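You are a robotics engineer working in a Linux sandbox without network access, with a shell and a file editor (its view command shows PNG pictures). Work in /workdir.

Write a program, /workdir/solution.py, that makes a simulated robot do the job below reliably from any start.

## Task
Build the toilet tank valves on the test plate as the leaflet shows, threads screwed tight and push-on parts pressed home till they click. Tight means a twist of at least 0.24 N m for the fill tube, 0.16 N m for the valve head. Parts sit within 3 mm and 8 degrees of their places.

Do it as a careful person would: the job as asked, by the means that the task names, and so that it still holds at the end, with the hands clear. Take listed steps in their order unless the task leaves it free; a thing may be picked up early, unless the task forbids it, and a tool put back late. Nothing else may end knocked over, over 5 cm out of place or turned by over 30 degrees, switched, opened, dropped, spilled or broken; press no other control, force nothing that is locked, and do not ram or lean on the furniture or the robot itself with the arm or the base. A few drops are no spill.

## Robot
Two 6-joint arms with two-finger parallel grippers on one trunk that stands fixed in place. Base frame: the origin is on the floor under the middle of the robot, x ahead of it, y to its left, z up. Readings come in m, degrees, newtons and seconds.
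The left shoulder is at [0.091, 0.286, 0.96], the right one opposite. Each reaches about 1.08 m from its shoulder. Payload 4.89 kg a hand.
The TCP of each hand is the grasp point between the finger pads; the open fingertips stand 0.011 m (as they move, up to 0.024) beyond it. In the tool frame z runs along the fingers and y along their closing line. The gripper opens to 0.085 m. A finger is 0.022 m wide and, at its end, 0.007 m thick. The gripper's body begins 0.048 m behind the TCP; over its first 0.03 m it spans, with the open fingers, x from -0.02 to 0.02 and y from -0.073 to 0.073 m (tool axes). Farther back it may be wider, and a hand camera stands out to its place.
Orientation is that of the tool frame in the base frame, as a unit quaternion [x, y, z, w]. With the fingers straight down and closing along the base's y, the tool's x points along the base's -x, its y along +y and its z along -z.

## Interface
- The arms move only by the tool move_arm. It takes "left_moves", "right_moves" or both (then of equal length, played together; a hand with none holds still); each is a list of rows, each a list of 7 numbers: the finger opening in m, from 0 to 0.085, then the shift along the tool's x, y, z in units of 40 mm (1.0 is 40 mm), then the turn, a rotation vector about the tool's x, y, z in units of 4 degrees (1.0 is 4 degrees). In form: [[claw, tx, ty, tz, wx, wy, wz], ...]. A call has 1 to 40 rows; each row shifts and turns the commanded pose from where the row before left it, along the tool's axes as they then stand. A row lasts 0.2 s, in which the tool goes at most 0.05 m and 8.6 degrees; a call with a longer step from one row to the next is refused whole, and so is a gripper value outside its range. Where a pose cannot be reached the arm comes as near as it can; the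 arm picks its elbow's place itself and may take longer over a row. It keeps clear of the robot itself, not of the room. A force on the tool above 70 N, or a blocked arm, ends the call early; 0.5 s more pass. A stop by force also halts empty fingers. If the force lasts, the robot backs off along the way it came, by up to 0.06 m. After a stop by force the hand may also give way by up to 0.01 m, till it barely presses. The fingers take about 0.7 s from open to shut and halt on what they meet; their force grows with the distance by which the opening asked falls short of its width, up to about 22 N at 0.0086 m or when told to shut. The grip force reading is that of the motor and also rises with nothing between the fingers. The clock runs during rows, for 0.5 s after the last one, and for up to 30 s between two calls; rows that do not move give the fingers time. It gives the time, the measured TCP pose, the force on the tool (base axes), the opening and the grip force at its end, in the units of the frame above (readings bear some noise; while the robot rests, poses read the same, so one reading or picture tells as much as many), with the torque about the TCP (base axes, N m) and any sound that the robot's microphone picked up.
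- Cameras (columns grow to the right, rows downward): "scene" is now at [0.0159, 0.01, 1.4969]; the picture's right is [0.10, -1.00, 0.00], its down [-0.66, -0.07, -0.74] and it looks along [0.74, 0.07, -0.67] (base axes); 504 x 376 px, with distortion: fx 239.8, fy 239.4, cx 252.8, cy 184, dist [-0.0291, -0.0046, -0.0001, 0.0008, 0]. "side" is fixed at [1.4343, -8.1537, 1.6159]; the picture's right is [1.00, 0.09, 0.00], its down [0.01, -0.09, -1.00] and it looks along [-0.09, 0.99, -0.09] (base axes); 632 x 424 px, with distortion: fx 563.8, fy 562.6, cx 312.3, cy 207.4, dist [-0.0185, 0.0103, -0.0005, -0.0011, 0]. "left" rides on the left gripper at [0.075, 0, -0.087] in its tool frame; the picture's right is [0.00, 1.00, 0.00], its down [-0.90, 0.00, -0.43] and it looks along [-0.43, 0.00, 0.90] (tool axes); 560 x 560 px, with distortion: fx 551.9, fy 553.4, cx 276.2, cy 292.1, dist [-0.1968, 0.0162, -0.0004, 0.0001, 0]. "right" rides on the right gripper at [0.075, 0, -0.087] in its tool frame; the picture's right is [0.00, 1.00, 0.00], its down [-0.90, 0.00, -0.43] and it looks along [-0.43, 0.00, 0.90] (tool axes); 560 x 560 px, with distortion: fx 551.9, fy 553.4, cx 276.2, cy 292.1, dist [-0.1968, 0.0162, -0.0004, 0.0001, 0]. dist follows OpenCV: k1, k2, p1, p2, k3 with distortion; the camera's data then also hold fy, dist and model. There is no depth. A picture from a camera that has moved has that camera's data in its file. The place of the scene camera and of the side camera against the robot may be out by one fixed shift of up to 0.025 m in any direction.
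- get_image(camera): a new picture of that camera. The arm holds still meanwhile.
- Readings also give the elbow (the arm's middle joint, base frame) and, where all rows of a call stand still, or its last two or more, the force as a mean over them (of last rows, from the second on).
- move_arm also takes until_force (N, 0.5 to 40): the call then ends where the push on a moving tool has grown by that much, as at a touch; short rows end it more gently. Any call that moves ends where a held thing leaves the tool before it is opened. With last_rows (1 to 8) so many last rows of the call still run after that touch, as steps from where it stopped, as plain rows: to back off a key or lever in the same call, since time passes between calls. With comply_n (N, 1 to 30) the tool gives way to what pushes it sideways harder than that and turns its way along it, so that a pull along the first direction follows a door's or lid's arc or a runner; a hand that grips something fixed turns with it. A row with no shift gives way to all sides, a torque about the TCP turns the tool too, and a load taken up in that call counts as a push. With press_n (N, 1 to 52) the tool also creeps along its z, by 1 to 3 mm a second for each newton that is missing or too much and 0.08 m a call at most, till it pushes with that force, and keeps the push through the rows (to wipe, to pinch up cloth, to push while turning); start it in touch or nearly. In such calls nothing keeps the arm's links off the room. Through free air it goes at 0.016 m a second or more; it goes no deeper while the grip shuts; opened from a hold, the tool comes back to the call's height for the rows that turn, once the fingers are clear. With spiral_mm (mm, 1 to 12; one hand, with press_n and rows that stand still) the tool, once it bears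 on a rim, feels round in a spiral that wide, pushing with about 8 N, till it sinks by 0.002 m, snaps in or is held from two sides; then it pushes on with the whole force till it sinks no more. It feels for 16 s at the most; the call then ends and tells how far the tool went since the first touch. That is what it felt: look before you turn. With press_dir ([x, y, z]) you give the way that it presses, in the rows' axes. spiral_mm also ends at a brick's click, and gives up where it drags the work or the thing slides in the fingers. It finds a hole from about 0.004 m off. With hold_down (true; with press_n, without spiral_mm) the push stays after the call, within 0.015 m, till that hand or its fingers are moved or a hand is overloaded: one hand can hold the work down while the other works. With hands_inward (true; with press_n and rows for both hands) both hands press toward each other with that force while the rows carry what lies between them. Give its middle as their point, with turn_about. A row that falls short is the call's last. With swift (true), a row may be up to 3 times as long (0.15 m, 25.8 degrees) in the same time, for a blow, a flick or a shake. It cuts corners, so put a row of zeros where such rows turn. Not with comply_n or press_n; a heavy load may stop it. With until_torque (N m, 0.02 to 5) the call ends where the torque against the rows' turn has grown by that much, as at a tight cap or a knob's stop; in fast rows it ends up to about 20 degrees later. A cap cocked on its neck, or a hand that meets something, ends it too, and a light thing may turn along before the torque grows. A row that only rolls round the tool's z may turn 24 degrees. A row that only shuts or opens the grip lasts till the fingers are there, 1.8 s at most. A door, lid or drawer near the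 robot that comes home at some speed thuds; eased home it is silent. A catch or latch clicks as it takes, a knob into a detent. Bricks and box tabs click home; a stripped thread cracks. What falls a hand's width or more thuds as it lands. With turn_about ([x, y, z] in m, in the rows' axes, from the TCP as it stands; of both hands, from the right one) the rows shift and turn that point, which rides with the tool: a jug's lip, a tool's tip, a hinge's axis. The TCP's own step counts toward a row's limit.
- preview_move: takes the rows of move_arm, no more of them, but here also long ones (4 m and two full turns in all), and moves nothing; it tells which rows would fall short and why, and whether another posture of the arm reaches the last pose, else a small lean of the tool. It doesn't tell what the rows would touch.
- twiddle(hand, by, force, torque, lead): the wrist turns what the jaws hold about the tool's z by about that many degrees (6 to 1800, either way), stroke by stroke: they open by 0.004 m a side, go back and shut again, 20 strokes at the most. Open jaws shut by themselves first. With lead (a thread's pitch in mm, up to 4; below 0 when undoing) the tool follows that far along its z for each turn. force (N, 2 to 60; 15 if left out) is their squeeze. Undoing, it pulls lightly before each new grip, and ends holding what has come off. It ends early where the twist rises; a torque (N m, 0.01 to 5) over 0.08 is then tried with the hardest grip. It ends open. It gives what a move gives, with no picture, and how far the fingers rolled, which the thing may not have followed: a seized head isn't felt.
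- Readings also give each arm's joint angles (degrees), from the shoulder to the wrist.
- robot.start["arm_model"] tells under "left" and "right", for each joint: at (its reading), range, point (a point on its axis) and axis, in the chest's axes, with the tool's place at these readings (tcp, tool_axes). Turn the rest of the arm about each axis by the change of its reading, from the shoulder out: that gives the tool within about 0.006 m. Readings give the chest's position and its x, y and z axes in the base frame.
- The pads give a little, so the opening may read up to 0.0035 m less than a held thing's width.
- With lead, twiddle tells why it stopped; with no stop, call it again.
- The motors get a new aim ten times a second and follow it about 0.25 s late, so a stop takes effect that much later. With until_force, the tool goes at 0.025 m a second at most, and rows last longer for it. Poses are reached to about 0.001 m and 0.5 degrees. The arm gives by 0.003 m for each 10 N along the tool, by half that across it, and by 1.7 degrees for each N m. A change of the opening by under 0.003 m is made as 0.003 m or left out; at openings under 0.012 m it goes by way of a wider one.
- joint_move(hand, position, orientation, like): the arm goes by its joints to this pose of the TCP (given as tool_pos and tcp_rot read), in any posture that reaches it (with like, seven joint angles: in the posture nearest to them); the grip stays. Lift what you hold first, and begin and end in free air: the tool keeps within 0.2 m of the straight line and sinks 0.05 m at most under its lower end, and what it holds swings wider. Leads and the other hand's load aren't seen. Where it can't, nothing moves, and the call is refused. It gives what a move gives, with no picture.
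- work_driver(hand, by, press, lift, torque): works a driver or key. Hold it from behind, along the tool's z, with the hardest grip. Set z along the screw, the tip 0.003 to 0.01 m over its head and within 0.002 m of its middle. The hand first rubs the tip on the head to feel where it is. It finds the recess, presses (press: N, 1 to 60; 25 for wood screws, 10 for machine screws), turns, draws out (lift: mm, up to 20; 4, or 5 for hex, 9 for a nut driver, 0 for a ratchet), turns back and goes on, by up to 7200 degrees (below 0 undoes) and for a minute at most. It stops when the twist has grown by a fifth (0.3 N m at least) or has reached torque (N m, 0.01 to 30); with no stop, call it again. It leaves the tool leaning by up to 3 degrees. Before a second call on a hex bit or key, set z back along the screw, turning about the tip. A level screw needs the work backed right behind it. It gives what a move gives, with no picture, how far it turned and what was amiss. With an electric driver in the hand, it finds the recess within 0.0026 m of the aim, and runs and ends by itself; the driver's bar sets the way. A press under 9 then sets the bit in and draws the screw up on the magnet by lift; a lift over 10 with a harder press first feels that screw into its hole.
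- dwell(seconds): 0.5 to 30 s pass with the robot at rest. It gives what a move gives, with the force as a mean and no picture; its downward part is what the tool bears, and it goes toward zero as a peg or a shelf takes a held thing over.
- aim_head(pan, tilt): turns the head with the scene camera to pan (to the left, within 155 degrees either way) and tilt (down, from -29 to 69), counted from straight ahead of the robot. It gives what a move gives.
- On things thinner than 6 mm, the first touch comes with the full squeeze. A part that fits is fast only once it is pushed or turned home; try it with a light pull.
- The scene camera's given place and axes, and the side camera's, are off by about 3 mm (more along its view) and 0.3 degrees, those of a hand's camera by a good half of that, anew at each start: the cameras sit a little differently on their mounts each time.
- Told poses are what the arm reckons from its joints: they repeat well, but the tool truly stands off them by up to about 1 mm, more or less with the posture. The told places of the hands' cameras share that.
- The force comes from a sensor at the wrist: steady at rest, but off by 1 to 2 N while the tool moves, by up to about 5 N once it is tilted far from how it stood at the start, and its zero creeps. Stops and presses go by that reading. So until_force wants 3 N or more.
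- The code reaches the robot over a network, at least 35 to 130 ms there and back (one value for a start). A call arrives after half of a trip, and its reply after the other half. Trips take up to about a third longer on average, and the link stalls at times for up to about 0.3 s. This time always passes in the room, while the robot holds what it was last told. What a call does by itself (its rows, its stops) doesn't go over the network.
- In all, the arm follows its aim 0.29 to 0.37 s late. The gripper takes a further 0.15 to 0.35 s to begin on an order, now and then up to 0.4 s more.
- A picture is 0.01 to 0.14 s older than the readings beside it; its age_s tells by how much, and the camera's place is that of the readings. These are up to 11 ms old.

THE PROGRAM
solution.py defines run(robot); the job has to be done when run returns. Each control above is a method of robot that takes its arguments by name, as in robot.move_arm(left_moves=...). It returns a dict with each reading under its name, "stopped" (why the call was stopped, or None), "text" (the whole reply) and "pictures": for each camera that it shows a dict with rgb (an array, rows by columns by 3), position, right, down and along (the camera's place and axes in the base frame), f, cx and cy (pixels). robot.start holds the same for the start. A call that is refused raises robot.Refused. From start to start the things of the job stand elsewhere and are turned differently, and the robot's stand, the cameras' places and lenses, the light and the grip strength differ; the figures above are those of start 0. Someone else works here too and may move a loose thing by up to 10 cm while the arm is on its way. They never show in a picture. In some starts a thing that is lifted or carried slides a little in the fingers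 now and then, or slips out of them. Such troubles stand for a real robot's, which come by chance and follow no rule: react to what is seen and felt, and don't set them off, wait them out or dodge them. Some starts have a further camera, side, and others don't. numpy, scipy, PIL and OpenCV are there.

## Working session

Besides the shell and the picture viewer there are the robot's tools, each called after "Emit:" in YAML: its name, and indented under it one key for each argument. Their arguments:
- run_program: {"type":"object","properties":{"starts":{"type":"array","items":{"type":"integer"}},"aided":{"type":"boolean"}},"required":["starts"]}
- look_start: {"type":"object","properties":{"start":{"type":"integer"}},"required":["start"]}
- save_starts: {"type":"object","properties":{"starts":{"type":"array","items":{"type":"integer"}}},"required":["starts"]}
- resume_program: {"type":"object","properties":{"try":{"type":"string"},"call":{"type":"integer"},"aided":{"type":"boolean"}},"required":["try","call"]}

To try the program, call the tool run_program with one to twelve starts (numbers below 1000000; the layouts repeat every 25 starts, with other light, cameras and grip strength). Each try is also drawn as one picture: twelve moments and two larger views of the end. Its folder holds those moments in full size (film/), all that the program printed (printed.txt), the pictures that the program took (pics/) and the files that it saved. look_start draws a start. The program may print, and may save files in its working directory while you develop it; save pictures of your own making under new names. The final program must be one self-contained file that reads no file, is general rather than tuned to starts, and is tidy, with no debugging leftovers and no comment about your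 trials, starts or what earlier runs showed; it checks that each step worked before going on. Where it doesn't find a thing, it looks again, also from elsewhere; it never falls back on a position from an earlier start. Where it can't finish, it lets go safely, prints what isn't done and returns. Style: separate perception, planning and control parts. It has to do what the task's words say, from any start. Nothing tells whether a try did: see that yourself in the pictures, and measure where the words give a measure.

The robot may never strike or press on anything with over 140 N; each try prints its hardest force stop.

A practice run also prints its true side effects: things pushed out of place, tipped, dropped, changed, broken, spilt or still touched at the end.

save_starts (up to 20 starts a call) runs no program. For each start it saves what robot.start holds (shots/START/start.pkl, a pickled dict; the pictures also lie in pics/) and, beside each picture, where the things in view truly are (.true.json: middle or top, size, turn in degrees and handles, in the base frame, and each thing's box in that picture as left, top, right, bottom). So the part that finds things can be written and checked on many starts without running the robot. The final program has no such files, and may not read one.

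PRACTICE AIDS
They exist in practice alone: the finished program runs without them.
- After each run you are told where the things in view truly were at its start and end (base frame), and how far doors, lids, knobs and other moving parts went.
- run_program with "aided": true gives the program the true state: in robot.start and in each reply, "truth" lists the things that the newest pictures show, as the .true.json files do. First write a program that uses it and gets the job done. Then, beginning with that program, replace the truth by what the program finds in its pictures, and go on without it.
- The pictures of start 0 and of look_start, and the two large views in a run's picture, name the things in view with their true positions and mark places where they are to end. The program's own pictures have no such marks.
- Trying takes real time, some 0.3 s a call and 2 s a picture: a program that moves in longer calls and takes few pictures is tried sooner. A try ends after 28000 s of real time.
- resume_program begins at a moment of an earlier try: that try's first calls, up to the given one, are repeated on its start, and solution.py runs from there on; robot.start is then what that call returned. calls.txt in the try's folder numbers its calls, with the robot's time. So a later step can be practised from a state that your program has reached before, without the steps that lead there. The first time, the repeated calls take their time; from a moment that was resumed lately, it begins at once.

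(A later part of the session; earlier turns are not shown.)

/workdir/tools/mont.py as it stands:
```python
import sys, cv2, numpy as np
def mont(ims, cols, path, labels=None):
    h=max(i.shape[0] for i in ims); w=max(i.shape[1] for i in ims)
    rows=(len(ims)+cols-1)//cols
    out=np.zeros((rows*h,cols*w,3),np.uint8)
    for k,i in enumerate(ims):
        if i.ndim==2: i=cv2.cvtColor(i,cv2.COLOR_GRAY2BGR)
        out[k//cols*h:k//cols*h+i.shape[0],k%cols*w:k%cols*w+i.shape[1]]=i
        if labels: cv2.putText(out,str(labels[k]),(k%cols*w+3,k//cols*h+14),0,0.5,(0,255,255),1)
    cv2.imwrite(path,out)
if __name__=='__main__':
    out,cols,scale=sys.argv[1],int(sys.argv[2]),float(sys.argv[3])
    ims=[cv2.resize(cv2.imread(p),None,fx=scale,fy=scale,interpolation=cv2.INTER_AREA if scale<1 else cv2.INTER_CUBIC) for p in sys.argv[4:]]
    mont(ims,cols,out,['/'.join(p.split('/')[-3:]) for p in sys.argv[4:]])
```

View /workdir/tmp/m.png

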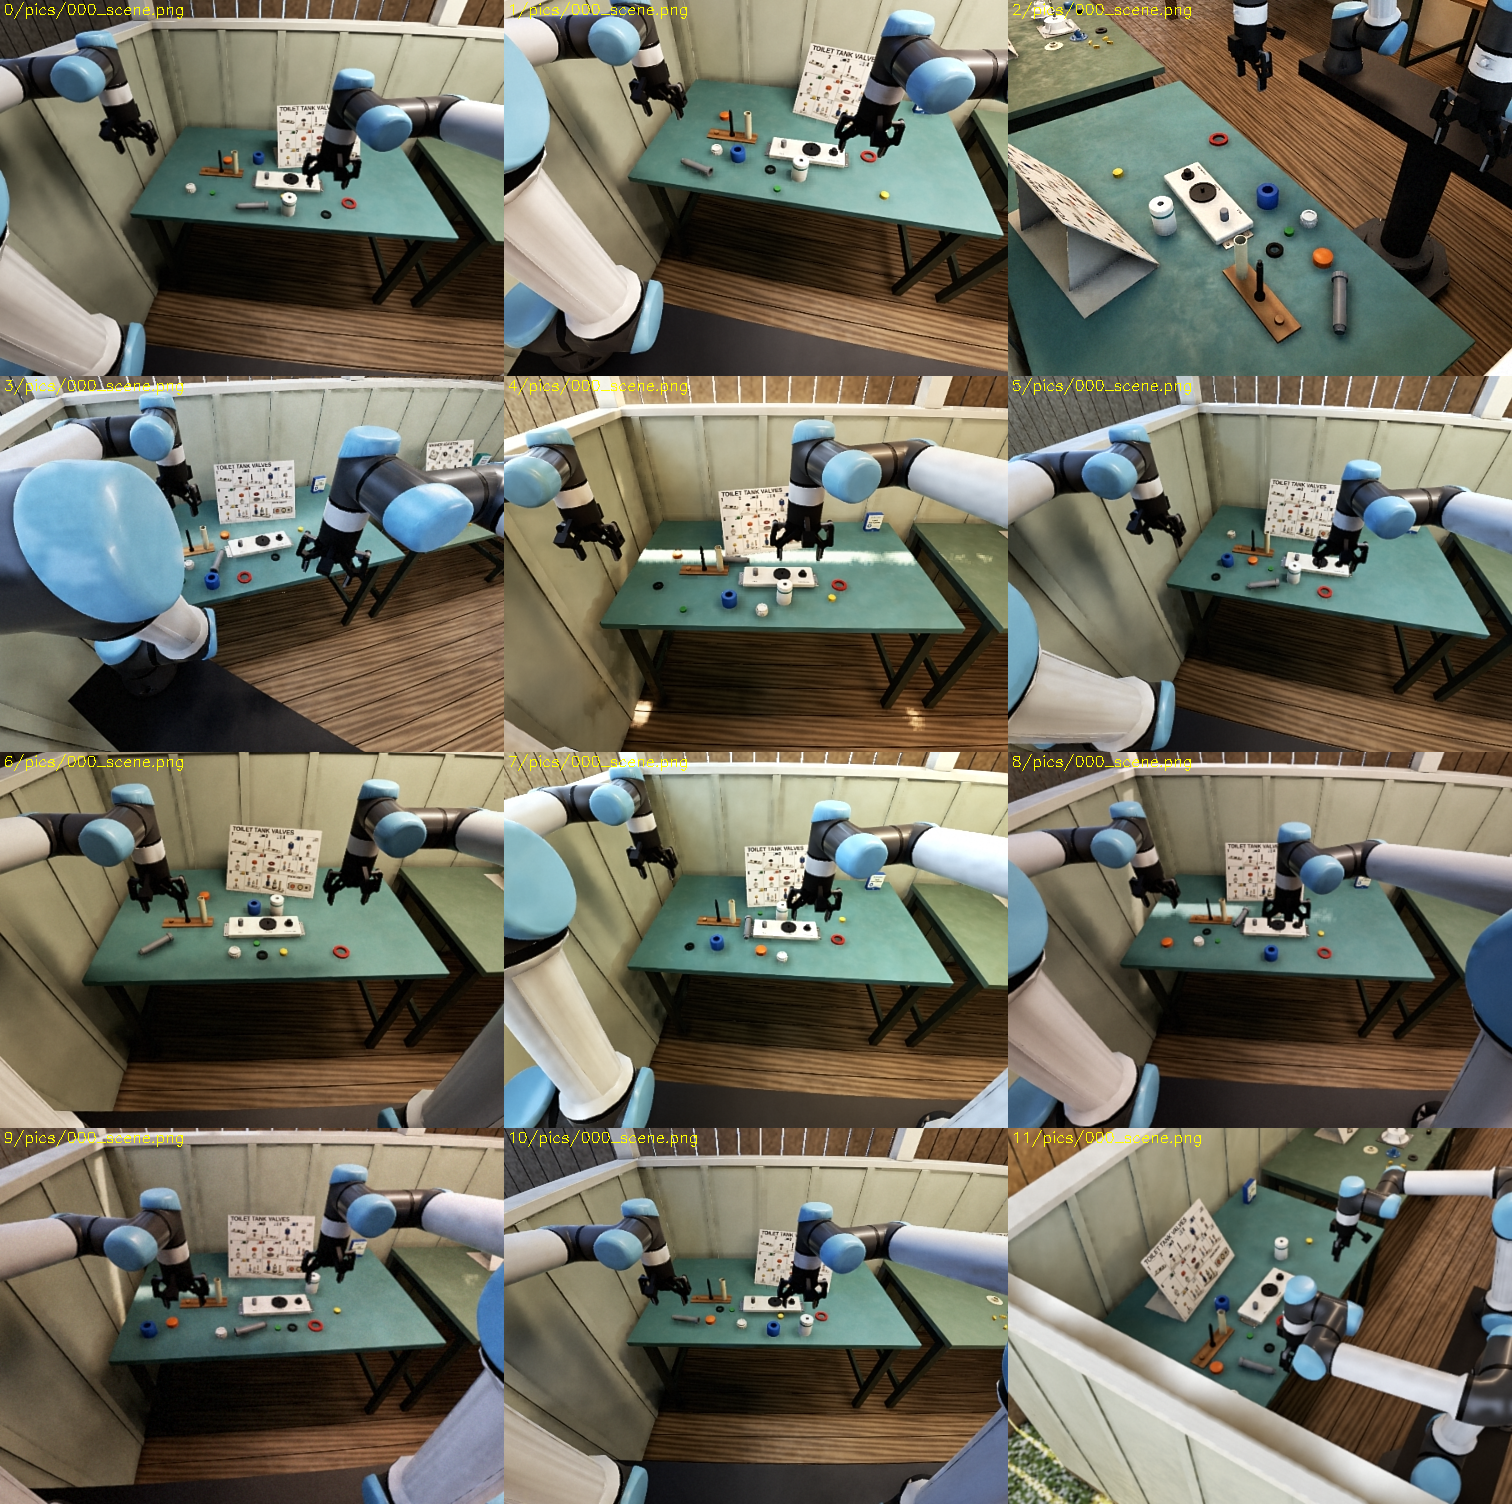

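```bash
cd /workdir; python3 - <<'E'
import json,glob,pickle
for s in range(25):
    T={}
    for f in glob.glob(f'shots/{s}/pics/*.true.json'):
        for t in json.load(open(f))['things']: T[t['name']]=t
    st=pickle.load(open(f'shots/{s}/start.pkl','rb'))
    print('==',s,st['left_tool_pos'],st['right_tool_pos'],st['pictures']['scene']['position'],st.get('head pan, tilt'),st['chest position'], list(st['pictures']), st['pictures']['left']['rgb'].shape, st['pictures']['left']['f'])
    for n in sorted(T):
        t=T[n]; print('   %-15s'%n,t['centre'],t['size'],t['yaw'],t['tilt'],t['foot_top_z'], {k:v for k,v in t.items() if k not in('name','centre','size','yaw','tilt','foot_top_z','box')})
E
```

```text
== 0 [0.563, 0.3989, 1.0984] [0.5396, -0.1521, 1.0369] [0.0159 0.01   1.4969] [5.6, 41.8] [0.0001, -0.0002, 0.96] ['scene', 'right', 'left', 'side'] (560, 560, 3) 551.9
   fill tube       [0.698, 0.077, 0.756] [0.036, 0.036, 0.135] 96.0 92 [0.735, 0.776] {}
   float cup       [1.028, 0.078, 0.764] [0.056, 0.056, 0.048] -172.0 0 [0.74, 0.788] {}
   flush canister  [0.694, -0.071, 0.782] [0.055, 0.055, 0.085] -165.0 0 [0.74, 0.825] {}
   flush seal      [0.762, -0.331, 0.745] [0.058, 0.058, 0.01] -142.0 0 [0.74, 0.75] {}
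   guide post      [0.92, 0.25, 0.81] [0.023, 0.024, 0.125] -90.0 0 [0.748, 0.873] {}
   overflow tube   [0.92, 0.18, 0.808] [0.027, 0.027, 0.12] -90.0 0 [0.748, 0.868] {}
   shank gasket    [0.69, -0.226, 0.745] [0.041, 0.041, 0.01] -102.0 0 [0.74, 0.75] {}
   stop knob       [0.772, -0.055, 0.749] [0.028, 0.028, 0.018] 127.0 0 [0.74, 0.758] {}
   valve cap       [1.011, 0.235, 0.751] [0.046, 0.046, 0.023] -167.0 0 [0.74, 0.763] {}
   valve head      [0.782, 0.364, 0.753] [0.044, 0.044, 0.026] 69.0 0 [0.74, 0.766] {}
   valve seal      [0.768, 0.26, 0.746] [0.024, 0.024, 0.012] -27.0 0 [0.74, 0.752] {}
== 1 [0.5833, 0.4007, 1.037] [0.544, -0.1344, 1.0284] [0.0065 0.0184 1.4845] [11.3, 49.0] [0.0001, -0.0001, 0.96] ['scene', 'right', 'left', 'side'] (560, 560, 3) 551.9
   fill tube       [0.658, 0.385, 0.756] [0.036, 0.036, 0.135] 72.0 92 [0.735, 0.776] {}
   float cup       [0.745, 0.243, 0.764] [0.056, 0.056, 0.048] -99.0 0 [0.74, 0.788] {}
   flush canister  [0.694, 0.001, 0.782] [0.055, 0.055, 0.085] -39.0 0 [0.74, 0.825] {}
   flush seal      [0.851, -0.262, 0.745] [0.058, 0.058, 0.01] -79.0 0 [0.74, 0.75] {}
   guide post      [0.87, 0.3, 0.81] [0.023, 0.024, 0.125] -90.0 0 [0.748, 0.873] {}
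   overflow tube   [0.87, 0.23, 0.808] [0.027, 0.027, 0.12] -90.0 0 [0.748, 0.868] {}
   shank gasket    [0.706, 0.108, 0.745] [0.041, 0.041, 0.01] -75.0 0 [0.74, 0.75] {}
   stop knob       [0.657, -0.301, 0.749] [0.028, 0.028, 0.018] 162.0 0 [0.74, 0.758] {}
   valve cap       [0.997, 0.368, 0.751] [0.046, 0.046, 0.023] -49.0 0 [0.74, 0.763] {}
   valve head      [0.765, 0.337, 0.753] [0.044, 0.044, 0.026] 125.0 0 [0.74, 0.766] {}
   valve seal      [0.615, 0.069, 0.746] [0.024, 0.024, 0.012] 75.0 0 [0.74, 0.752] {}
== 2 [0.5433, 0.3438, 1.0914] [0.6293, -0.1843, 1.0202] [1.1671 0.621  1.5515] None [0.0003, -0.0001, 0.96] ['scene', 'right', 'left', 'side'] (560, 560, 3) 551.9
   fill tube       [0.743, 0.312, 0.756] [0.036, 0.036, 0.135] 47.0 92 [0.735, 0.776] {}
   float cup       [0.685, -0.031, 0.764] [0.056, 0.056, 0.048] 39.0 0 [0.74, 0.788] {}
   flush canister  [0.946, -0.105, 0.782] [0.055, 0.055, 0.085] 168.0 0 [0.74, 0.825] {}
   flush seal      [0.649, -0.345, 0.745] [0.058, 0.058, 0.01] 41.0 0 [0.74, 0.75] {}
   guide post      [0.87, 0.2, 0.81] [0.023, 0.024, 0.125] -90.0 0 [0.748, 0.873] {}
   overflow tube   [0.87, 0.13, 0.808] [0.027, 0.027, 0.12] -90.0 0 [0.748, 0.868] {}
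   shank gasket    [0.766, 0.112, 0.745] [0.041, 0.041, 0.01] -22.0 0 [0.74, 0.75] {}
   stop knob       [0.971, -0.366, 0.749] [0.028, 0.028, 0.018] -9.0 0 [0.74, 0.758] {}
   valve cap       [0.691, 0.198, 0.751] [0.046, 0.046, 0.023] -98.0 0 [0.74, 0.763] {}
   valve head      [0.639, 0.085, 0.753] [0.044, 0.044, 0.026] -41.0 0 [0.74, 0.766] {}
   valve seal      [0.704, 0.088, 0.746] [0.024, 0.024, 0.012] -170.0 0 [0.74, 0.752] {}
== 3 [0.425, 0.5384, 1.0881] [0.3801, 0.0727, 1.0848] [-0.      0.0481  1.4907] [29.2, 45.4] [0.0001, -0.0001, 0.9599] ['scene', 'right', 'left', 'side'] (560, 560, 3) 551.9
   fill tube       [0.545, 0.532, 0.756] [0.036, 0.036, 0.135] 19.0 92 [0.735, 0.776] {}
   float cup       [0.43, 0.48, 0.764] [0.056, 0.056, 0.048] -165.0 0 [0.74, 0.788] {}
   flush canister  [0.779, 0.112, 0.782] [0.055, 0.055, 0.085] 75.0 0 [0.74, 0.825] {}
   flush seal      [0.525, 0.384, 0.745] [0.058, 0.058, 0.01] -143.0 0 [0.74, 0.75] {}
   guide post      [0.544, 0.686, 0.81] [0.023, 0.024, 0.125] -45.0 0 [0.748, 0.873] {}
   overflow tube   [0.594, 0.636, 0.808] [0.027, 0.027, 0.12] -45.0 0 [0.748, 0.868] {}
   shank gasket    [0.699, 0.322, 0.745] [0.041, 0.041, 0.01] -113.0 0 [0.74, 0.75] {}
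   stop knob       [0.949, 0.294, 0.749] [0.028, 0.028, 0.018] 130.0 0 [0.74, 0.758] {}
   valve cap       [0.714, 0.612, 0.751] [0.046, 0.046, 0.023] -27.0 0 [0.74, 0.763] {}
   valve head      [0.462, 0.632, 0.753] [0.044, 0.044, 0.026] 125.0 0 [0.74, 0.766] {}
   valve seal      [0.381, 0.599, 0.746] [0.024, 0.024, 0.012] 70.0 0 [0.74, 0.752] {}
== 4 [0.5519, 0.4117, 1.0943] [0.5523, -0.0929, 1.1006] [0.0205 0.0024 1.5052] [1.3, 37.3] [0.0, 0.0003, 0.9599] ['scene', 'right', 'left', 'side'] (560, 560, 3) 551.9
   fill tube       [0.985, 0.123, 0.756] [0.036, 0.036, 0.135] -90.0 92 [0.735, 0.776] {}
   float cup       [0.729, 0.12, 0.764] [0.056, 0.056, 0.048] 60.0 0 [0.74, 0.788] {}
   flush canister  [0.749, -0.086, 0.782] [0.055, 0.055, 0.085] 17.0 0 [0.74, 0.825] {}
   flush seal      [0.833, -0.318, 0.745] [0.058, 0.058, 0.01] -11.0 0 [0.74, 0.75] {}
   guide post      [0.92, 0.25, 0.81] [0.023, 0.024, 0.125] -90.0 0 [0.748, 0.873] {}
   overflow tube   [0.92, 0.18, 0.808] [0.027, 0.027, 0.12] -90.0 0 [0.748, 0.868] {}
   shank gasket    [0.817, 0.425, 0.745] [0.041, 0.041, 0.01] -166.0 0 [0.74, 0.75] {}
   stop knob       [0.756, -0.272, 0.749] [0.028, 0.028, 0.018] -140.0 0 [0.74, 0.758] {}
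   valve cap       [1.026, 0.398, 0.751] [0.046, 0.046, 0.023] -61.0 0 [0.74, 0.763] {}
   valve head      [0.688, -0.003, 0.753] [0.044, 0.044, 0.026] -86.0 0 [0.74, 0.766] {}
   valve seal      [0.688, 0.289, 0.746] [0.024, 0.024, 0.012] -59.0 0 [0.74, 0.752] {}
== 5 [0.4816, 0.4027, 1.095] [0.5531, -0.0928, 1.0282] [0.015  0.0212 1.4984] [11.9, 41.0] [0.0002, -0.0001, 0.96] ['scene', 'right', 'left', 'side'] (560, 560, 3) 551.9
   fill tube       [0.69, 0.151, 0.756] [0.036, 0.036, 0.135] 109.0 92 [0.735, 0.776] {}
   float cup       [0.799, 0.347, 0.764] [0.056, 0.056, 0.048] 48.0 0 [0.74, 0.788] {}
   flush canister  [0.758, 0.028, 0.782] [0.055, 0.055, 0.085] 176.0 0 [0.74, 0.825] {}
   flush seal      [0.708, -0.112, 0.745] [0.058, 0.058, 0.01] 75.0 0 [0.74, 0.75] {}
   guide post      [0.92, 0.25, 0.81] [0.023, 0.024, 0.125] -90.0 0 [0.748, 0.873] {}
   overflow tube   [0.92, 0.18, 0.808] [0.027, 0.027, 0.12] -90.0 0 [0.748, 0.868] {}
   shank gasket    [0.7, 0.372, 0.745] [0.041, 0.041, 0.01] -130.0 0 [0.74, 0.75] {}
   stop knob       [0.984, -0.15, 0.749] [0.028, 0.028, 0.018] 156.0 0 [0.74, 0.758] {}
   valve cap       [0.837, 0.232, 0.751] [0.046, 0.046, 0.023] -153.0 0 [0.74, 0.763] {}
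   valve head      [1.026, 0.4, 0.753] [0.044, 0.044, 0.026] -14.0 0 [0.74, 0.766] {}
   valve seal      [0.802, 0.138, 0.746] [0.024, 0.024, 0.012] 156.0 0 [0.74, 0.752] {}
== 6 [0.5851, 0.2224, 1.0404] [0.6047, -0.2827, 1.0396] [ 0.0143 -0.0026  1.4935] [-1.5, 43.8] [-0.0002, -0.0002, 0.9601] ['scene', 'right', 'left', 'side'] (560, 560, 3) 551.9
   fill tube       [0.73, 0.351, 0.756] [0.036, 0.036, 0.135] 130.0 92 [0.735, 0.776] {}
   float cup       [0.937, -0.032, 0.764] [0.056, 0.056, 0.048] -166.0 0 [0.74, 0.788] {}
   flush canister  [0.92, -0.128, 0.782] [0.055, 0.055, 0.085] -129.0 0 [0.74, 0.825] {}
   flush seal      [0.68, -0.353, 0.745] [0.058, 0.058, 0.01] -98.0 0 [0.74, 0.75] {}
   guide post      [0.87, 0.25, 0.81] [0.023, 0.024, 0.125] -90.0 0 [0.748, 0.873] {}
   overflow tube   [0.87, 0.18, 0.808] [0.027, 0.027, 0.12] -90.0 0 [0.748, 0.868] {}
   shank gasket    [0.674, -0.055, 0.745] [0.041, 0.041, 0.01] 23.0 0 [0.74, 0.75] {}
   stop knob       [0.682, -0.135, 0.749] [0.028, 0.028, 0.018] -115.0 0 [0.74, 0.758] {}
   valve cap       [1.053, 0.2, 0.751] [0.046, 0.046, 0.023] 173.0 0 [0.74, 0.763] {}
   valve head      [0.683, 0.048, 0.753] [0.044, 0.044, 0.026] 141.0 0 [0.74, 0.766] {}
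   valve seal      [0.732, -0.036, 0.746] [0.024, 0.024, 0.012] 78.0 0 [0.74, 0.752] {}
== 7 [0.6687, 0.3743, 1.103] [0.5491, -0.1146, 1.0532] [0.014  0.0066 1.4932] [3.8, 43.9] [-0.0, -0.0002, 0.9599] ['scene', 'right', 'left', 'side'] (560, 560, 3) 551.9
   fill tube       [0.821, 0.104, 0.756] [0.036, 0.036, 0.135] -91.0 92 [0.728, 0.783] {}
   float cup       [0.706, 0.226, 0.764] [0.056, 0.056, 0.048] -90.0 0 [0.74, 0.788] {}
   flush canister  [0.916, -0.055, 0.782] [0.055, 0.055, 0.085] 174.0 0 [0.74, 0.825] {}
   flush seal      [0.778, -0.307, 0.745] [0.058, 0.058, 0.01] -28.0 0 [0.74, 0.75] {}
   guide post      [0.87, 0.25, 0.81] [0.023, 0.024, 0.125] -90.0 0 [0.748, 0.873] {}
   overflow tube   [0.87, 0.18, 0.808] [0.027, 0.027, 0.12] -90.0 0 [0.748, 0.868] {}
   shank gasket    [0.693, 0.348, 0.745] [0.041, 0.041, 0.01] -128.0 0 [0.74, 0.75] {}
   stop knob       [0.918, -0.353, 0.749] [0.028, 0.028, 0.018] -75.0 0 [0.74, 0.758] {}
   valve cap       [0.685, 0.035, 0.751] [0.046, 0.046, 0.023] -62.0 0 [0.74, 0.763] {}
   valve head      [0.652, -0.054, 0.753] [0.044, 0.044, 0.026] -50.0 0 [0.74, 0.766] {}
   valve seal      [0.945, 0.052, 0.746] [0.024, 0.024, 0.012] 126.0 0 [0.74, 0.752] {}
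== 8 [0.5992, 0.3666, 1.0366] [0.5593, -0.0419, 1.0056] [0.0133 0.0051 1.492 ] [2.9, 44.6] [0.0002, -0.0, 0.96] ['scene', 'right', 'left', 'side'] (560, 560, 3) 551.9
   fill tube       [0.88, 0.15, 0.756] [0.036, 0.036, 0.135] 160.0 92 [0.735, 0.776] {}
   float cup       [0.645, -0.006, 0.764] [0.056, 0.056, 0.048] 53.0 0 [0.74, 0.788] {}
   flush canister  [0.945, -0.031, 0.782] [0.055, 0.055, 0.085] 143.0 0 [0.74, 0.825] {}
   flush seal      [0.677, -0.237, 0.745] [0.058, 0.058, 0.01] 95.0 0 [0.74, 0.75] {}
   guide post      [0.87, 0.3, 0.81] [0.023, 0.024, 0.125] -90.0 0 [0.748, 0.873] {}
   overflow tube   [0.87, 0.23, 0.808] [0.027, 0.027, 0.12] -90.0 0 [0.748, 0.868] {}
   shank gasket    [0.781, 0.301, 0.745] [0.041, 0.041, 0.01] 12.0 0 [0.74, 0.75] {}
   stop knob       [0.794, -0.237, 0.749] [0.028, 0.028, 0.018] 23.0 0 [0.74, 0.758] {}
   valve cap       [0.696, 0.462, 0.751] [0.046, 0.046, 0.023] 104.0 0 [0.74, 0.763] {}
   valve head      [0.708, 0.32, 0.753] [0.044, 0.044, 0.026] -88.0 0 [0.74, 0.766] {}
   valve seal      [0.72, 0.237, 0.746] [0.024, 0.024, 0.012] 151.0 0 [0.74, 0.752] {}
== 9 [0.542, 0.1448, 1.0267] [0.5893, -0.2608, 1.0556] [ 0.0149 -0.0071  1.495 ] [-4.0, 43.0] [-0.0001, -0.0001, 0.9599] ['scene', 'right', 'left'] (560, 560, 3) 551.9
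   fill tube       [0.688, -0.054, 0.756] [0.036, 0.036, 0.135] -70.0 92 [0.735, 0.776] {}
   float cup       [0.699, 0.352, 0.764] [0.056, 0.056, 0.048] -94.0 0 [0.74, 0.788] {}
   flush canister  [0.932, -0.358, 0.782] [0.055, 0.055, 0.085] 169.0 0 [0.74, 0.825] {}
   flush seal      [0.692, -0.318, 0.745] [0.058, 0.058, 0.01] -153.0 0 [0.74, 0.75] {}
   guide post      [0.87, 0.15, 0.81] [0.023, 0.024, 0.125] -90.0 0 [0.748, 0.873] {}
   overflow tube   [0.87, 0.08, 0.808] [0.027, 0.027, 0.12] -90.0 0 [0.748, 0.868] {}
   shank gasket    [0.69, -0.221, 0.745] [0.041, 0.041, 0.01] -127.0 0 [0.74, 0.75] {}
   stop knob       [0.772, -0.434, 0.749] [0.028, 0.028, 0.018] 168.0 0 [0.74, 0.758] {}
   valve cap       [0.744, 0.271, 0.751] [0.046, 0.046, 0.023] 78.0 0 [0.74, 0.763] {}
   valve head      [0.672, 0.067, 0.753] [0.044, 0.044, 0.026] 14.0 0 [0.74, 0.766] {}
   valve seal      [0.689, -0.161, 0.746] [0.024, 0.024, 0.012] -105.0 0 [0.74, 0.752] {}
== 10 [0.546, 0.2792, 1.0377] [0.5443, -0.1325, 1.0302] [1.5700e-02 1.0000e-03 1.4957e+00] [0.6, 42.5] [0.0, 0.0, 0.9601] ['scene', 'right', 'left', 'side'] (560, 560, 3) 551.9
   fill tube       [0.756, 0.345, 0.756] [0.036, 0.036, 0.135] 80.0 92 [0.735, 0.776] {}
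   float cup       [0.688, -0.069, 0.764] [0.056, 0.056, 0.048] -135.0 0 [0.74, 0.788] {}
   flush canister  [0.694, -0.212, 0.782] [0.055, 0.055, 0.085] 56.0 0 [0.74, 0.825] {}
   flush seal      [0.792, -0.31, 0.745] [0.058, 0.058, 0.01] 3.0 0 [0.74, 0.75] {}
   guide post      [0.92, 0.25, 0.81] [0.023, 0.024, 0.125] -90.0 0 [0.748, 0.873] {}
   overflow tube   [0.92, 0.18, 0.808] [0.027, 0.027, 0.12] -90.0 0 [0.748, 0.868] {}
   shank gasket    [0.84, 0.193, 0.745] [0.041, 0.041, 0.01] -136.0 0 [0.74, 0.75] {}
   stop knob       [0.786, -0.11, 0.749] [0.028, 0.028, 0.018] -178.0 0 [0.74, 0.758] {}
   valve cap       [0.755, 0.226, 0.751] [0.046, 0.046, 0.023] 98.0 0 [0.74, 0.763] {}
   valve head      [0.729, 0.075, 0.753] [0.044, 0.044, 0.026] 49.0 0 [0.74, 0.766] {}
   valve seal      [0.832, 0.131, 0.746] [0.024, 0.024, 0.012] 159.0 0 [0.74, 0.752] {}
== 11 [0.5274, 0.3113, 1.0853] [0.6226, -0.2248, 1.0224] [0.1831 1.0561 2.2437] None [-0.0001, -0.0001, 0.9599] ['scene', 'right', 'left', 'side'] (560, 560, 3) 551.9
   fill tube       [0.723, 0.203, 0.756] [0.036, 0.036, 0.135] -168.0 92 [0.735, 0.776] {}
   float cup       [0.996, 0.022, 0.764] [0.056, 0.056, 0.048] 42.0 0 [0.74, 0.788] {}
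   flush canister  [0.946, -0.365, 0.782] [0.055, 0.055, 0.085] 38.0 0 [0.74, 0.825] {}
   flush seal      [0.747, -0.036, 0.745] [0.058, 0.058, 0.01] 59.0 0 [0.74, 0.75] {}
   guide post      [0.92, 0.2, 0.81] [0.023, 0.024, 0.125] -90.0 0 [0.748, 0.873] {}
   overflow tube   [0.92, 0.13, 0.808] [0.027, 0.027, 0.12] -90.0 0 [0.748, 0.868] {}
   shank gasket    [0.733, 0.101, 0.745] [0.041, 0.041, 0.01] -117.0 0 [0.74, 0.75] {}
   stop knob       [0.879, -0.506, 0.749] [0.028, 0.028, 0.018] -168.0 0 [0.74, 0.758] {}
   valve cap       [0.849, 0.279, 0.751] [0.046, 0.046, 0.023] -159.0 0 [0.74, 0.763] {}
   valve head      [0.732, 0.351, 0.753] [0.044, 0.044, 0.026] -100.0 0 [0.74, 0.766] {}
   valve seal      [0.824, 0.092, 0.746] [0.024, 0.024, 0.012] -112.0 0 [0.74, 0.752] {}
== 12 [0.5942, 0.3446, 1.0999] [0.5467, -0.1238, 1.0462] [ 2.2000e-02 -1.5000e-03  1.5083e+00] [-0.8, 35.6] [0.0002, 0.0002, 0.9599] ['scene', 'right', 'left', 'side'] (560, 560, 3) 551.9
   fill tube       [0.67, 0.277, 0.756] [0.036, 0.036, 0.135] -137.0 92 [0.735, 0.776] {}
   float cup       [0.792, 0.276, 0.764] [0.056, 0.056, 0.048] 150.0 0 [0.74, 0.788] {}
   flush canister  [0.865, -0.326, 0.782] [0.055, 0.055, 0.085] -176.0 0 [0.74, 0.825] {}
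   flush seal      [0.677, -0.144, 0.745] [0.058, 0.058, 0.01] 175.0 0 [0.74, 0.75] {}
   guide post      [0.87, 0.3, 0.81] [0.023, 0.024, 0.125] -90.0 0 [0.748, 0.873] {}
   overflow tube   [0.87, 0.23, 0.808] [0.027, 0.027, 0.12] -90.0 0 [0.748, 0.868] {}
   shank gasket    [0.949, 0.099, 0.745] [0.041, 0.041, 0.01] 80.0 0 [0.74, 0.75] {}
   stop knob       [0.759, -0.335, 0.749] [0.028, 0.028, 0.018] 67.0 0 [0.74, 0.758] {}
   valve cap       [0.725, 0.402, 0.751] [0.046, 0.046, 0.023] -124.0 0 [0.74, 0.763] {}
   valve head      [0.728, 0.167, 0.753] [0.044, 0.044, 0.026] 86.0 0 [0.74, 0.766] {}
   valve seal      [0.964, 0.434, 0.746] [0.024, 0.024, 0.012] 114.0 0 [0.74, 0.752] {}
== 13 [0.536, 0.1622, 1.0802] [0.5865, -0.3374, 1.0834] [ 0.0138 -0.0092  1.4933] [-5.2, 43.9] [-0.0, 0.0, 0.9598] ['scene', 'right', 'left', 'side'] (560, 560, 3) 551.9
   fill tube       [0.658, -0.063, 0.756] [0.036, 0.036, 0.135] 0.0 92 [0.735, 0.776] {}
   float cup       [0.647, -0.174, 0.764] [0.056, 0.056, 0.048] -61.0 0 [0.74, 0.788] {}
   flush canister  [0.856, -0.569, 0.782] [0.055, 0.055, 0.085] -105.0 0 [0.74, 0.825] {}
   flush seal      [0.668, -0.379, 0.745] [0.058, 0.058, 0.01] -48.0 0 [0.74, 0.75] {}
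   guide post      [0.87, 0.15, 0.81] [0.023, 0.024, 0.125] -90.0 0 [0.748, 0.873] {}
   overflow tube   [0.87, 0.08, 0.808] [0.027, 0.027, 0.12] -90.0 0 [0.748, 0.868] {}
   shank gasket    [0.724, 0.045, 0.745] [0.041, 0.041, 0.01] 51.0 0 [0.74, 0.75] {}
   stop knob       [0.721, -0.272, 0.749] [0.028, 0.028, 0.018] -36.0 0 [0.74, 0.758] {}
   valve cap       [0.733, 0.143, 0.751] [0.046, 0.046, 0.023] -128.0 0 [0.74, 0.763] {}
   valve head      [0.726, 0.288, 0.753] [0.044, 0.044, 0.026] 70.0 0 [0.74, 0.766] {}
   valve seal      [0.992, -0.153, 0.746] [0.024, 0.024, 0.012] 156.0 0 [0.74, 0.752] {}
== 14 [0.525, 0.1954, 1.0918] [0.505, -0.2425, 1.1043] [1.149  0.5623 1.5426] None [0.0001, 0.0001, 0.9599] ['scene', 'right', 'left', 'side'] (560, 560, 3) 551.9
   fill tube       [0.654, 0.179, 0.756] [0.036, 0.036, 0.135] 101.0 92 [0.735, 0.776] {}
   float cup       [0.941, 0.086, 0.764] [0.056, 0.056, 0.048] 157.0 0 [0.74, 0.788] {}
   flush canister  [0.935, -0.412, 0.782] [0.055, 0.055, 0.085] 81.0 0 [0.74, 0.825] {}
   flush seal      [0.672, -0.336, 0.745] [0.058, 0.058, 0.01] 130.0 0 [0.74, 0.75] {}
   guide post      [0.87, 0.25, 0.81] [0.023, 0.024, 0.125] -90.0 0 [0.748, 0.873] {}
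   overflow tube   [0.87, 0.18, 0.808] [0.027, 0.027, 0.12] -90.0 0 [0.748, 0.868] {}
   shank gasket    [0.664, -0.024, 0.745] [0.041, 0.041, 0.01] 120.0 0 [0.74, 0.75] {}
   stop knob       [0.844, -0.302, 0.749] [0.028, 0.028, 0.018] -31.0 0 [0.74, 0.758] {}
   valve cap       [0.781, 0.3, 0.751] [0.046, 0.046, 0.023] 48.0 0 [0.74, 0.763] {}
   valve head      [0.776, 0.17, 0.753] [0.044, 0.044, 0.026] 131.0 0 [0.74, 0.766] {}
   valve seal      [0.717, -0.123, 0.746] [0.024, 0.024, 0.012] -124.0 0 [0.74, 0.752] {}
== 15 [0.5723, 0.2296, 1.0918] [0.6329, -0.1707, 1.0639] [0.0143 0.0041 1.4935] [2.3, 43.8] [-0.0, -0.0001, 0.96] ['scene', 'right', 'left', 'side'] (560, 560, 3) 551.9
   fill tube       [0.716, 0.393, 0.756] [0.036, 0.036, 0.135] -149.0 92 [0.735, 0.776] {}
   float cup       [0.678, 0.178, 0.764] [0.056, 0.056, 0.048] -166.0 0 [0.74, 0.788] {}
   flush canister  [0.915, -0.307, 0.782] [0.055, 0.055, 0.085] -1.0 0 [0.74, 0.825] {}
   flush seal      [0.706, -0.25, 0.745] [0.058, 0.058, 0.01] -139.0 0 [0.74, 0.75] {}
   guide post      [0.87, 0.25, 0.81] [0.023, 0.024, 0.125] -90.0 0 [0.748, 0.873] {}
   overflow tube   [0.87, 0.18, 0.808] [0.027, 0.027, 0.12] -90.0 0 [0.748, 0.868] {}
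   shank gasket    [0.952, -0.063, 0.745] [0.041, 0.041, 0.01] 63.0 0 [0.74, 0.75] {}
   stop knob       [0.781, -0.332, 0.749] [0.028, 0.028, 0.018] 110.0 0 [0.74, 0.758] {}
   valve cap       [0.761, 0.262, 0.751] [0.046, 0.046, 0.023] -6.0 0 [0.74, 0.763] {}
   valve head      [0.816, 0.41, 0.753] [0.044, 0.044, 0.026] 4.0 0 [0.74, 0.766] {}
   valve seal      [0.933, 0.065, 0.746] [0.024, 0.024, 0.012] -60.0 0 [0.74, 0.752] {}
== 16 [0.5873, 0.4088, 1.0429] [0.5435, -0.1349, 1.0023] [0.0135 0.0059 1.4925] [3.4, 44.3] [-0.0001, 0.0002, 0.96] ['scene', 'right', 'left'] (560, 560, 3) 551.9
   fill tube       [0.749, 0.136, 0.756] [0.036, 0.036, 0.135] -169.0 92 [0.735, 0.776] {}
   float cup       [0.646, -0.06, 0.764] [0.056, 0.056, 0.048] -164.0 0 [0.74, 0.788] {}
   flush canister  [0.696, -0.203, 0.782] [0.055, 0.055, 0.085] 66.0 0 [0.74, 0.825] {}
   flush seal      [0.95, -0.368, 0.745] [0.058, 0.058, 0.01] 88.0 0 [0.74, 0.75] {}
   guide post      [0.87, 0.2, 0.81] [0.023, 0.024, 0.125] -90.0 0 [0.748, 0.873] {}
   overflow tube   [0.87, 0.13, 0.808] [0.027, 0.027, 0.12] -90.0 0 [0.748, 0.868] {}
   shank gasket    [0.783, 0.386, 0.745] [0.041, 0.041, 0.01] 32.0 0 [0.74, 0.75] {}
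   stop knob       [0.657, -0.305, 0.749] [0.028, 0.028, 0.018] -108.0 0 [0.74, 0.758] {}
   valve cap       [0.678, 0.404, 0.751] [0.046, 0.046, 0.023] -53.0 0 [0.74, 0.763] {}
   valve head      [0.769, 0.238, 0.753] [0.044, 0.044, 0.026] -159.0 0 [0.74, 0.766] {}
   valve seal      [0.614, 0.007, 0.746] [0.024, 0.024, 0.012] 45.0 0 [0.74, 0.752] {}
== 17 [0.5503, 0.2795, 1.0925] [0.5486, -0.1151, 1.0749] [0.0146 0.0041 1.494 ] [2.3, 43.5] [-0.0001, -0.0001, 0.96] ['scene', 'right', 'left', 'side'] (560, 560, 3) 551.9
   fill tube       [0.861, 0.389, 0.756] [0.036, 0.036, 0.135] 82.0 93 [0.73, 0.782] {}
   float cup       [0.674, 0.042, 0.764] [0.056, 0.056, 0.048] -144.0 0 [0.74, 0.788] {}
   flush canister  [0.93, -0.251, 0.782] [0.055, 0.055, 0.085] 34.0 0 [0.74, 0.825] {}
   flush seal      [0.831, -0.345, 0.745] [0.058, 0.058, 0.01] 18.0 0 [0.74, 0.75] {}
   guide post      [0.87, 0.25, 0.81] [0.023, 0.024, 0.125] -90.0 0 [0.748, 0.873] {}
   overflow tube   [0.87, 0.18, 0.808] [0.027, 0.027, 0.12] -90.0 0 [0.748, 0.868] {}
   shank gasket    [0.736, -0.159, 0.745] [0.041, 0.041, 0.01] -157.0 0 [0.74, 0.75] {}
   stop knob       [0.635, -0.359, 0.749] [0.028, 0.028, 0.018] 47.0 0 [0.74, 0.758] {}
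   valve cap       [0.661, 0.132, 0.751] [0.046, 0.046, 0.023] 33.0 0 [0.74, 0.763] {}
   valve head      [0.64, 0.375, 0.753] [0.044, 0.044, 0.026] -95.0 0 [0.74, 0.766] {}
   valve seal      [0.683, 0.233, 0.746] [0.024, 0.024, 0.012] 69.0 0 [0.74, 0.752] {}
== 18 [0.5849, 0.2477, 1.0029] [0.5939, -0.1935, 1.0321] [-1.573  -9.7955  2.1625] None [0.0, 0.0001, 0.96] ['scene', 'right', 'left', 'side'] (560, 560, 3) 551.9
   fill tube       [0.898, 0.005, 0.756] [0.036, 0.036, 0.135] -97.0 93 [0.732, 0.78] {}
   float cup       [0.93, -0.089, 0.764] [0.056, 0.056, 0.048] -18.0 0 [0.74, 0.788] {}
   flush canister  [0.934, -0.204, 0.782] [0.055, 0.055, 0.085] -27.0 0 [0.74, 0.825] {}
   flush seal      [0.729, -0.455, 0.745] [0.058, 0.058, 0.01] -5.0 0 [0.74, 0.75] {}
   guide post      [0.87, 0.15, 0.81] [0.023, 0.024, 0.125] -90.0 0 [0.748, 0.873] {}
   overflow tube   [0.87, 0.08, 0.808] [0.027, 0.027, 0.12] -90.0 0 [0.748, 0.868] {}
   shank gasket    [0.759, 0.123, 0.745] [0.041, 0.041, 0.01] -111.0 0 [0.74, 0.75] {}
   stop knob       [0.645, -0.255, 0.749] [0.028, 0.028, 0.018] 159.0 0 [0.74, 0.758] {}
   valve cap       [0.688, -0.12, 0.751] [0.046, 0.046, 0.023] 87.0 0 [0.74, 0.763] {}
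   valve head      [0.761, 0.327, 0.753] [0.044, 0.044, 0.026] 17.0 0 [0.74, 0.766] {}
   valve seal      [0.687, 0.117, 0.746] [0.024, 0.024, 0.012] 145.0 0 [0.74, 0.752] {}
== 19 [0.621, 0.3546, 1.0613] [0.654, -0.1919, 1.035] [0.0189 0.0238 1.5074] [12.7, 36.2] [0.0001, 0.0, 0.9601] ['scene', 'right', 'left', 'side'] (560, 560, 3) 551.9
   fill tube       [0.915, 0.255, 0.76] [0.036, 0.036, 0.135] -44.0 97 [0.729, 0.791] {}
   float cup       [0.655, 0.055, 0.764] [0.056, 0.056, 0.048] -75.0 0 [0.74, 0.788] {}
   flush canister  [0.994, -0.19, 0.782] [0.055, 0.055, 0.085] -140.0 0 [0.74, 0.825] {}
   flush seal      [0.662, -0.271, 0.745] [0.058, 0.058, 0.01] -17.0 0 [0.74, 0.75] {}
   guide post      [0.87, 0.2, 0.81] [0.023, 0.024, 0.125] -90.0 0 [0.748, 0.873] {}
   overflow tube   [0.87, 0.13, 0.808] [0.027, 0.027, 0.12] -90.0 0 [0.748, 0.868] {}
   shank gasket    [0.655, -0.097, 0.745] [0.041, 0.041, 0.01] 4.0 0 [0.74, 0.75] {}
   stop knob       [0.8, -0.338, 0.749] [0.028, 0.028, 0.018] -112.0 0 [0.74, 0.758] {}
   valve cap       [0.765, 0.137, 0.751] [0.046, 0.046, 0.023] -107.0 0 [0.74, 0.763] {}
   valve head      [0.711, 0.292, 0.753] [0.044, 0.044, 0.026] 165.0 0 [0.74, 0.766] {}
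   valve seal      [0.926, -0.054, 0.746] [0.024, 0.024, 0.012] 93.0 0 [0.74, 0.752] {}
== 20 [0.7101, 0.314, 1.0131] [0.6147, -0.359, 1.0808] [ 0.0127 -0.0132  1.4922] [-7.6, 44.5] [0.0001, 0.0001, 0.96] ['scene', 'right', 'left', 'side'] (560, 560, 3) 551.9
   fill tube       [0.959, 0.069, 0.756] [0.036, 0.036, 0.135] -57.0 92 [0.735, 0.776] {}
   float cup       [0.775, 0.25, 0.764] [0.056, 0.056, 0.048] -41.0 0 [0.74, 0.788] {}
   flush canister  [0.641, -0.53, 0.782] [0.055, 0.055, 0.085] 74.0 0 [0.74, 0.825] {}
   flush seal      [0.71, -0.012, 0.745] [0.058, 0.058, 0.01] -52.0 0 [0.74, 0.75] {}
   guide post      [0.87, 0.2, 0.81] [0.023, 0.024, 0.125] -90.0 0 [0.748, 0.873] {}
   overflow tube   [0.87, 0.13, 0.808] [0.027, 0.027, 0.12] -90.0 0 [0.748, 0.868] {}
   shank gasket    [0.692, -0.184, 0.745] [0.041, 0.041, 0.01] 121.0 0 [0.74, 0.75] {}
   stop knob       [0.822, -0.485, 0.749] [0.028, 0.028, 0.018] 150.0 0 [0.74, 0.758] {}
   valve cap       [0.806, 0.345, 0.751] [0.046, 0.046, 0.023] 83.0 0 [0.74, 0.763] {}
   valve head      [0.74, 0.139, 0.753] [0.044, 0.044, 0.026] 153.0 0 [0.74, 0.766] {}
   valve seal      [0.646, 0.103, 0.746] [0.024, 0.024, 0.012] 11.0 0 [0.74, 0.752] {}
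== 21 [0.5339, 0.2843, 1.087] [0.5283, -0.1885, 1.0618] [0.0181 0.0094 1.5009] [5.2, 39.6] [-0.0, -0.0, 0.9601] ['scene', 'right', 'left', 'side'] (560, 560, 3) 551.9
   fill tube       [0.865, 0.113, 0.756] [0.036, 0.036, 0.135] -7.0 92 [0.735, 0.776] {}
   float cup       [0.673, 0.25, 0.764] [0.056, 0.056, 0.048] 10.0 0 [0.74, 0.788] {}
   flush canister  [1.018, -0.361, 0.782] [0.055, 0.055, 0.085] 112.0 0 [0.74, 0.825] {}
   flush seal      [0.772, -0.327, 0.745] [0.058, 0.058, 0.01] 135.0 0 [0.74, 0.75] {}
   guide post      [0.92, 0.25, 0.81] [0.023, 0.024, 0.125] -90.0 0 [0.748, 0.873] {}
   overflow tube   [0.92, 0.18, 0.808] [0.027, 0.027, 0.12] -90.0 0 [0.748, 0.868] {}
   shank gasket    [0.765, 0.043, 0.745] [0.041, 0.041, 0.01] -76.0 0 [0.74, 0.75] {}
   stop knob       [0.711, -0.086, 0.749] [0.028, 0.028, 0.018] -130.0 0 [0.74, 0.758] {}
   valve cap       [0.639, -0.076, 0.751] [0.046, 0.046, 0.023] -57.0 0 [0.74, 0.763] {}
   valve head      [0.804, 0.29, 0.753] [0.044, 0.044, 0.026] -29.0 0 [0.74, 0.766] {}
   valve seal      [0.869, 0.39, 0.746] [0.024, 0.024, 0.012] 42.0 0 [0.74, 0.752] {}
== 22 [0.5834, 0.2157, 1.0844] [0.6702, -0.3353, 1.0076] [0.0145 0.0058 1.494 ] [3.3, 43.5] [0.0002, 0.0001, 0.9599] ['scene', 'right', 'left'] (560, 560, 3) 551.9
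   fill tube       [0.73, 0.337, 0.756] [0.036, 0.036, 0.135] -148.0 92 [0.735, 0.776] {}
   float cup       [1.036, 0.177, 0.764] [0.056, 0.056, 0.048] -174.0 0 [0.74, 0.788] {}
   flush canister  [0.84, -0.308, 0.782] [0.055, 0.055, 0.085] 34.0 0 [0.74, 0.825] {}
   flush seal      [0.728, -0.071, 0.745] [0.058, 0.058, 0.01] 100.0 0 [0.74, 0.75] {}
   guide post      [0.87, 0.25, 0.81] [0.023, 0.024, 0.125] -90.0 0 [0.748, 0.873] {}
   overflow tube   [0.87, 0.18, 0.808] [0.027, 0.027, 0.12] -90.0 0 [0.748, 0.868] {}
   shank gasket    [0.638, -0.057, 0.745] [0.041, 0.041, 0.01] -84.0 0 [0.74, 0.75] {}
   stop knob       [0.918, -0.138, 0.749] [0.028, 0.028, 0.018] 144.0 0 [0.74, 0.758] {}
   valve cap       [0.716, 0.211, 0.751] [0.046, 0.046, 0.023] 15.0 0 [0.74, 0.763] {}
   valve head      [0.716, 0.111, 0.753] [0.044, 0.044, 0.026] 148.0 0 [0.74, 0.766] {}
   valve seal      [0.633, 0.006, 0.746] [0.024, 0.024, 0.012] -34.0 0 [0.74, 0.752] {}
== 23 [0.5902, 0.1841, 1.0022] [0.6531, -0.3805, 1.0823] [ 0.0128 -0.0159  1.4931] [-9.2, 44.0] [0.0001, -0.0001, 0.9599] ['scene', 'right', 'left', 'side'] (560, 560, 3) 551.9
   fill tube       [0.683, 0.069, 0.756] [0.036, 0.036, 0.135] -101.0 92 [0.735, 0.776] {}
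   float cup       [0.7, -0.242, 0.764] [0.056, 0.056, 0.048] -159.0 0 [0.74, 0.788] {}
   flush canister  [0.804, -0.418, 0.782] [0.055, 0.055, 0.085] -90.0 0 [0.74, 0.825] {}
   flush seal      [0.683, -0.454, 0.745] [0.058, 0.058, 0.01] -166.0 0 [0.74, 0.75] {}
   guide post      [0.87, 0.15, 0.81] [0.023, 0.024, 0.125] -90.0 0 [0.748, 0.873] {}
   overflow tube   [0.87, 0.08, 0.808] [0.027, 0.027, 0.12] -90.0 0 [0.748, 0.868] {}
   shank gasket    [0.952, -0.067, 0.745] [0.041, 0.041, 0.01] 0.0 0 [0.74, 0.75] {}
   stop knob       [0.681, -0.381, 0.749] [0.028, 0.028, 0.018] 91.0 0 [0.74, 0.758] {}
   valve cap       [0.664, -0.058, 0.751] [0.046, 0.046, 0.023] 145.0 0 [0.74, 0.763] {}
   valve head      [0.766, 0.032, 0.753] [0.044, 0.044, 0.026] 99.0 0 [0.74, 0.766] {}
   valve seal      [0.729, 0.193, 0.746] [0.024, 0.024, 0.012] 111.0 0 [0.74, 0.752] {}
== 24 [0.5948, 0.2248, 1.0065] [0.6643, -0.3482, 1.0858] [ 0.0139 -0.0017  1.4928] [-1.0, 44.2] [0.0002, 0.0001, 0.9599] ['scene', 'right', 'left', 'side'] (560, 560, 3) 551.9
   fill tube       [0.962, 0.031, 0.756] [0.036, 0.036, 0.135] -66.0 92 [0.735, 0.776] {}
   float cup       [0.762, 0.28, 0.764] [0.056, 0.056, 0.048] -116.0 0 [0.74, 0.788] {}
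   flush canister  [0.63, -0.24, 0.782] [0.055, 0.055, 0.085] -159.0 0 [0.74, 0.825] {}
   flush seal      [0.833, -0.519, 0.745] [0.058, 0.058, 0.01] 132.0 0 [0.74, 0.75] {}
   guide post      [0.87, 0.15, 0.81] [0.023, 0.024, 0.125] -90.0 0 [0.748, 0.873] {}
   overflow tube   [0.87, 0.08, 0.808] [0.027, 0.027, 0.12] -90.0 0 [0.748, 0.868] {}
   shank gasket    [0.865, 0.024, 0.745] [0.041, 0.041, 0.01] 37.0 0 [0.74, 0.75] {}
   stop knob       [0.701, -0.373, 0.749] [0.028, 0.028, 0.018] 154.0 0 [0.74, 0.758] {}
   valve cap       [0.652, 0.126, 0.751] [0.046, 0.046, 0.023] 27.0 0 [0.74, 0.763] {}
   valve head      [0.695, -0.01, 0.753] [0.044, 0.044, 0.026] -25.0 0 [0.74, 0.766] {}
   valve seal      [0.737, -0.12, 0.746] [0.024, 0.024, 0.012] -57.0 0 [0.74, 0.752] {}
```

```bash
cd /workdir; python3 tools/mont.py tmp/m.png 3 1 $(for i in 12 13 14 15 16 17 18 19 20 21 22 23 24; do echo shots/$i/pics/000_scene.png; done)
```

```text
(no output)
```

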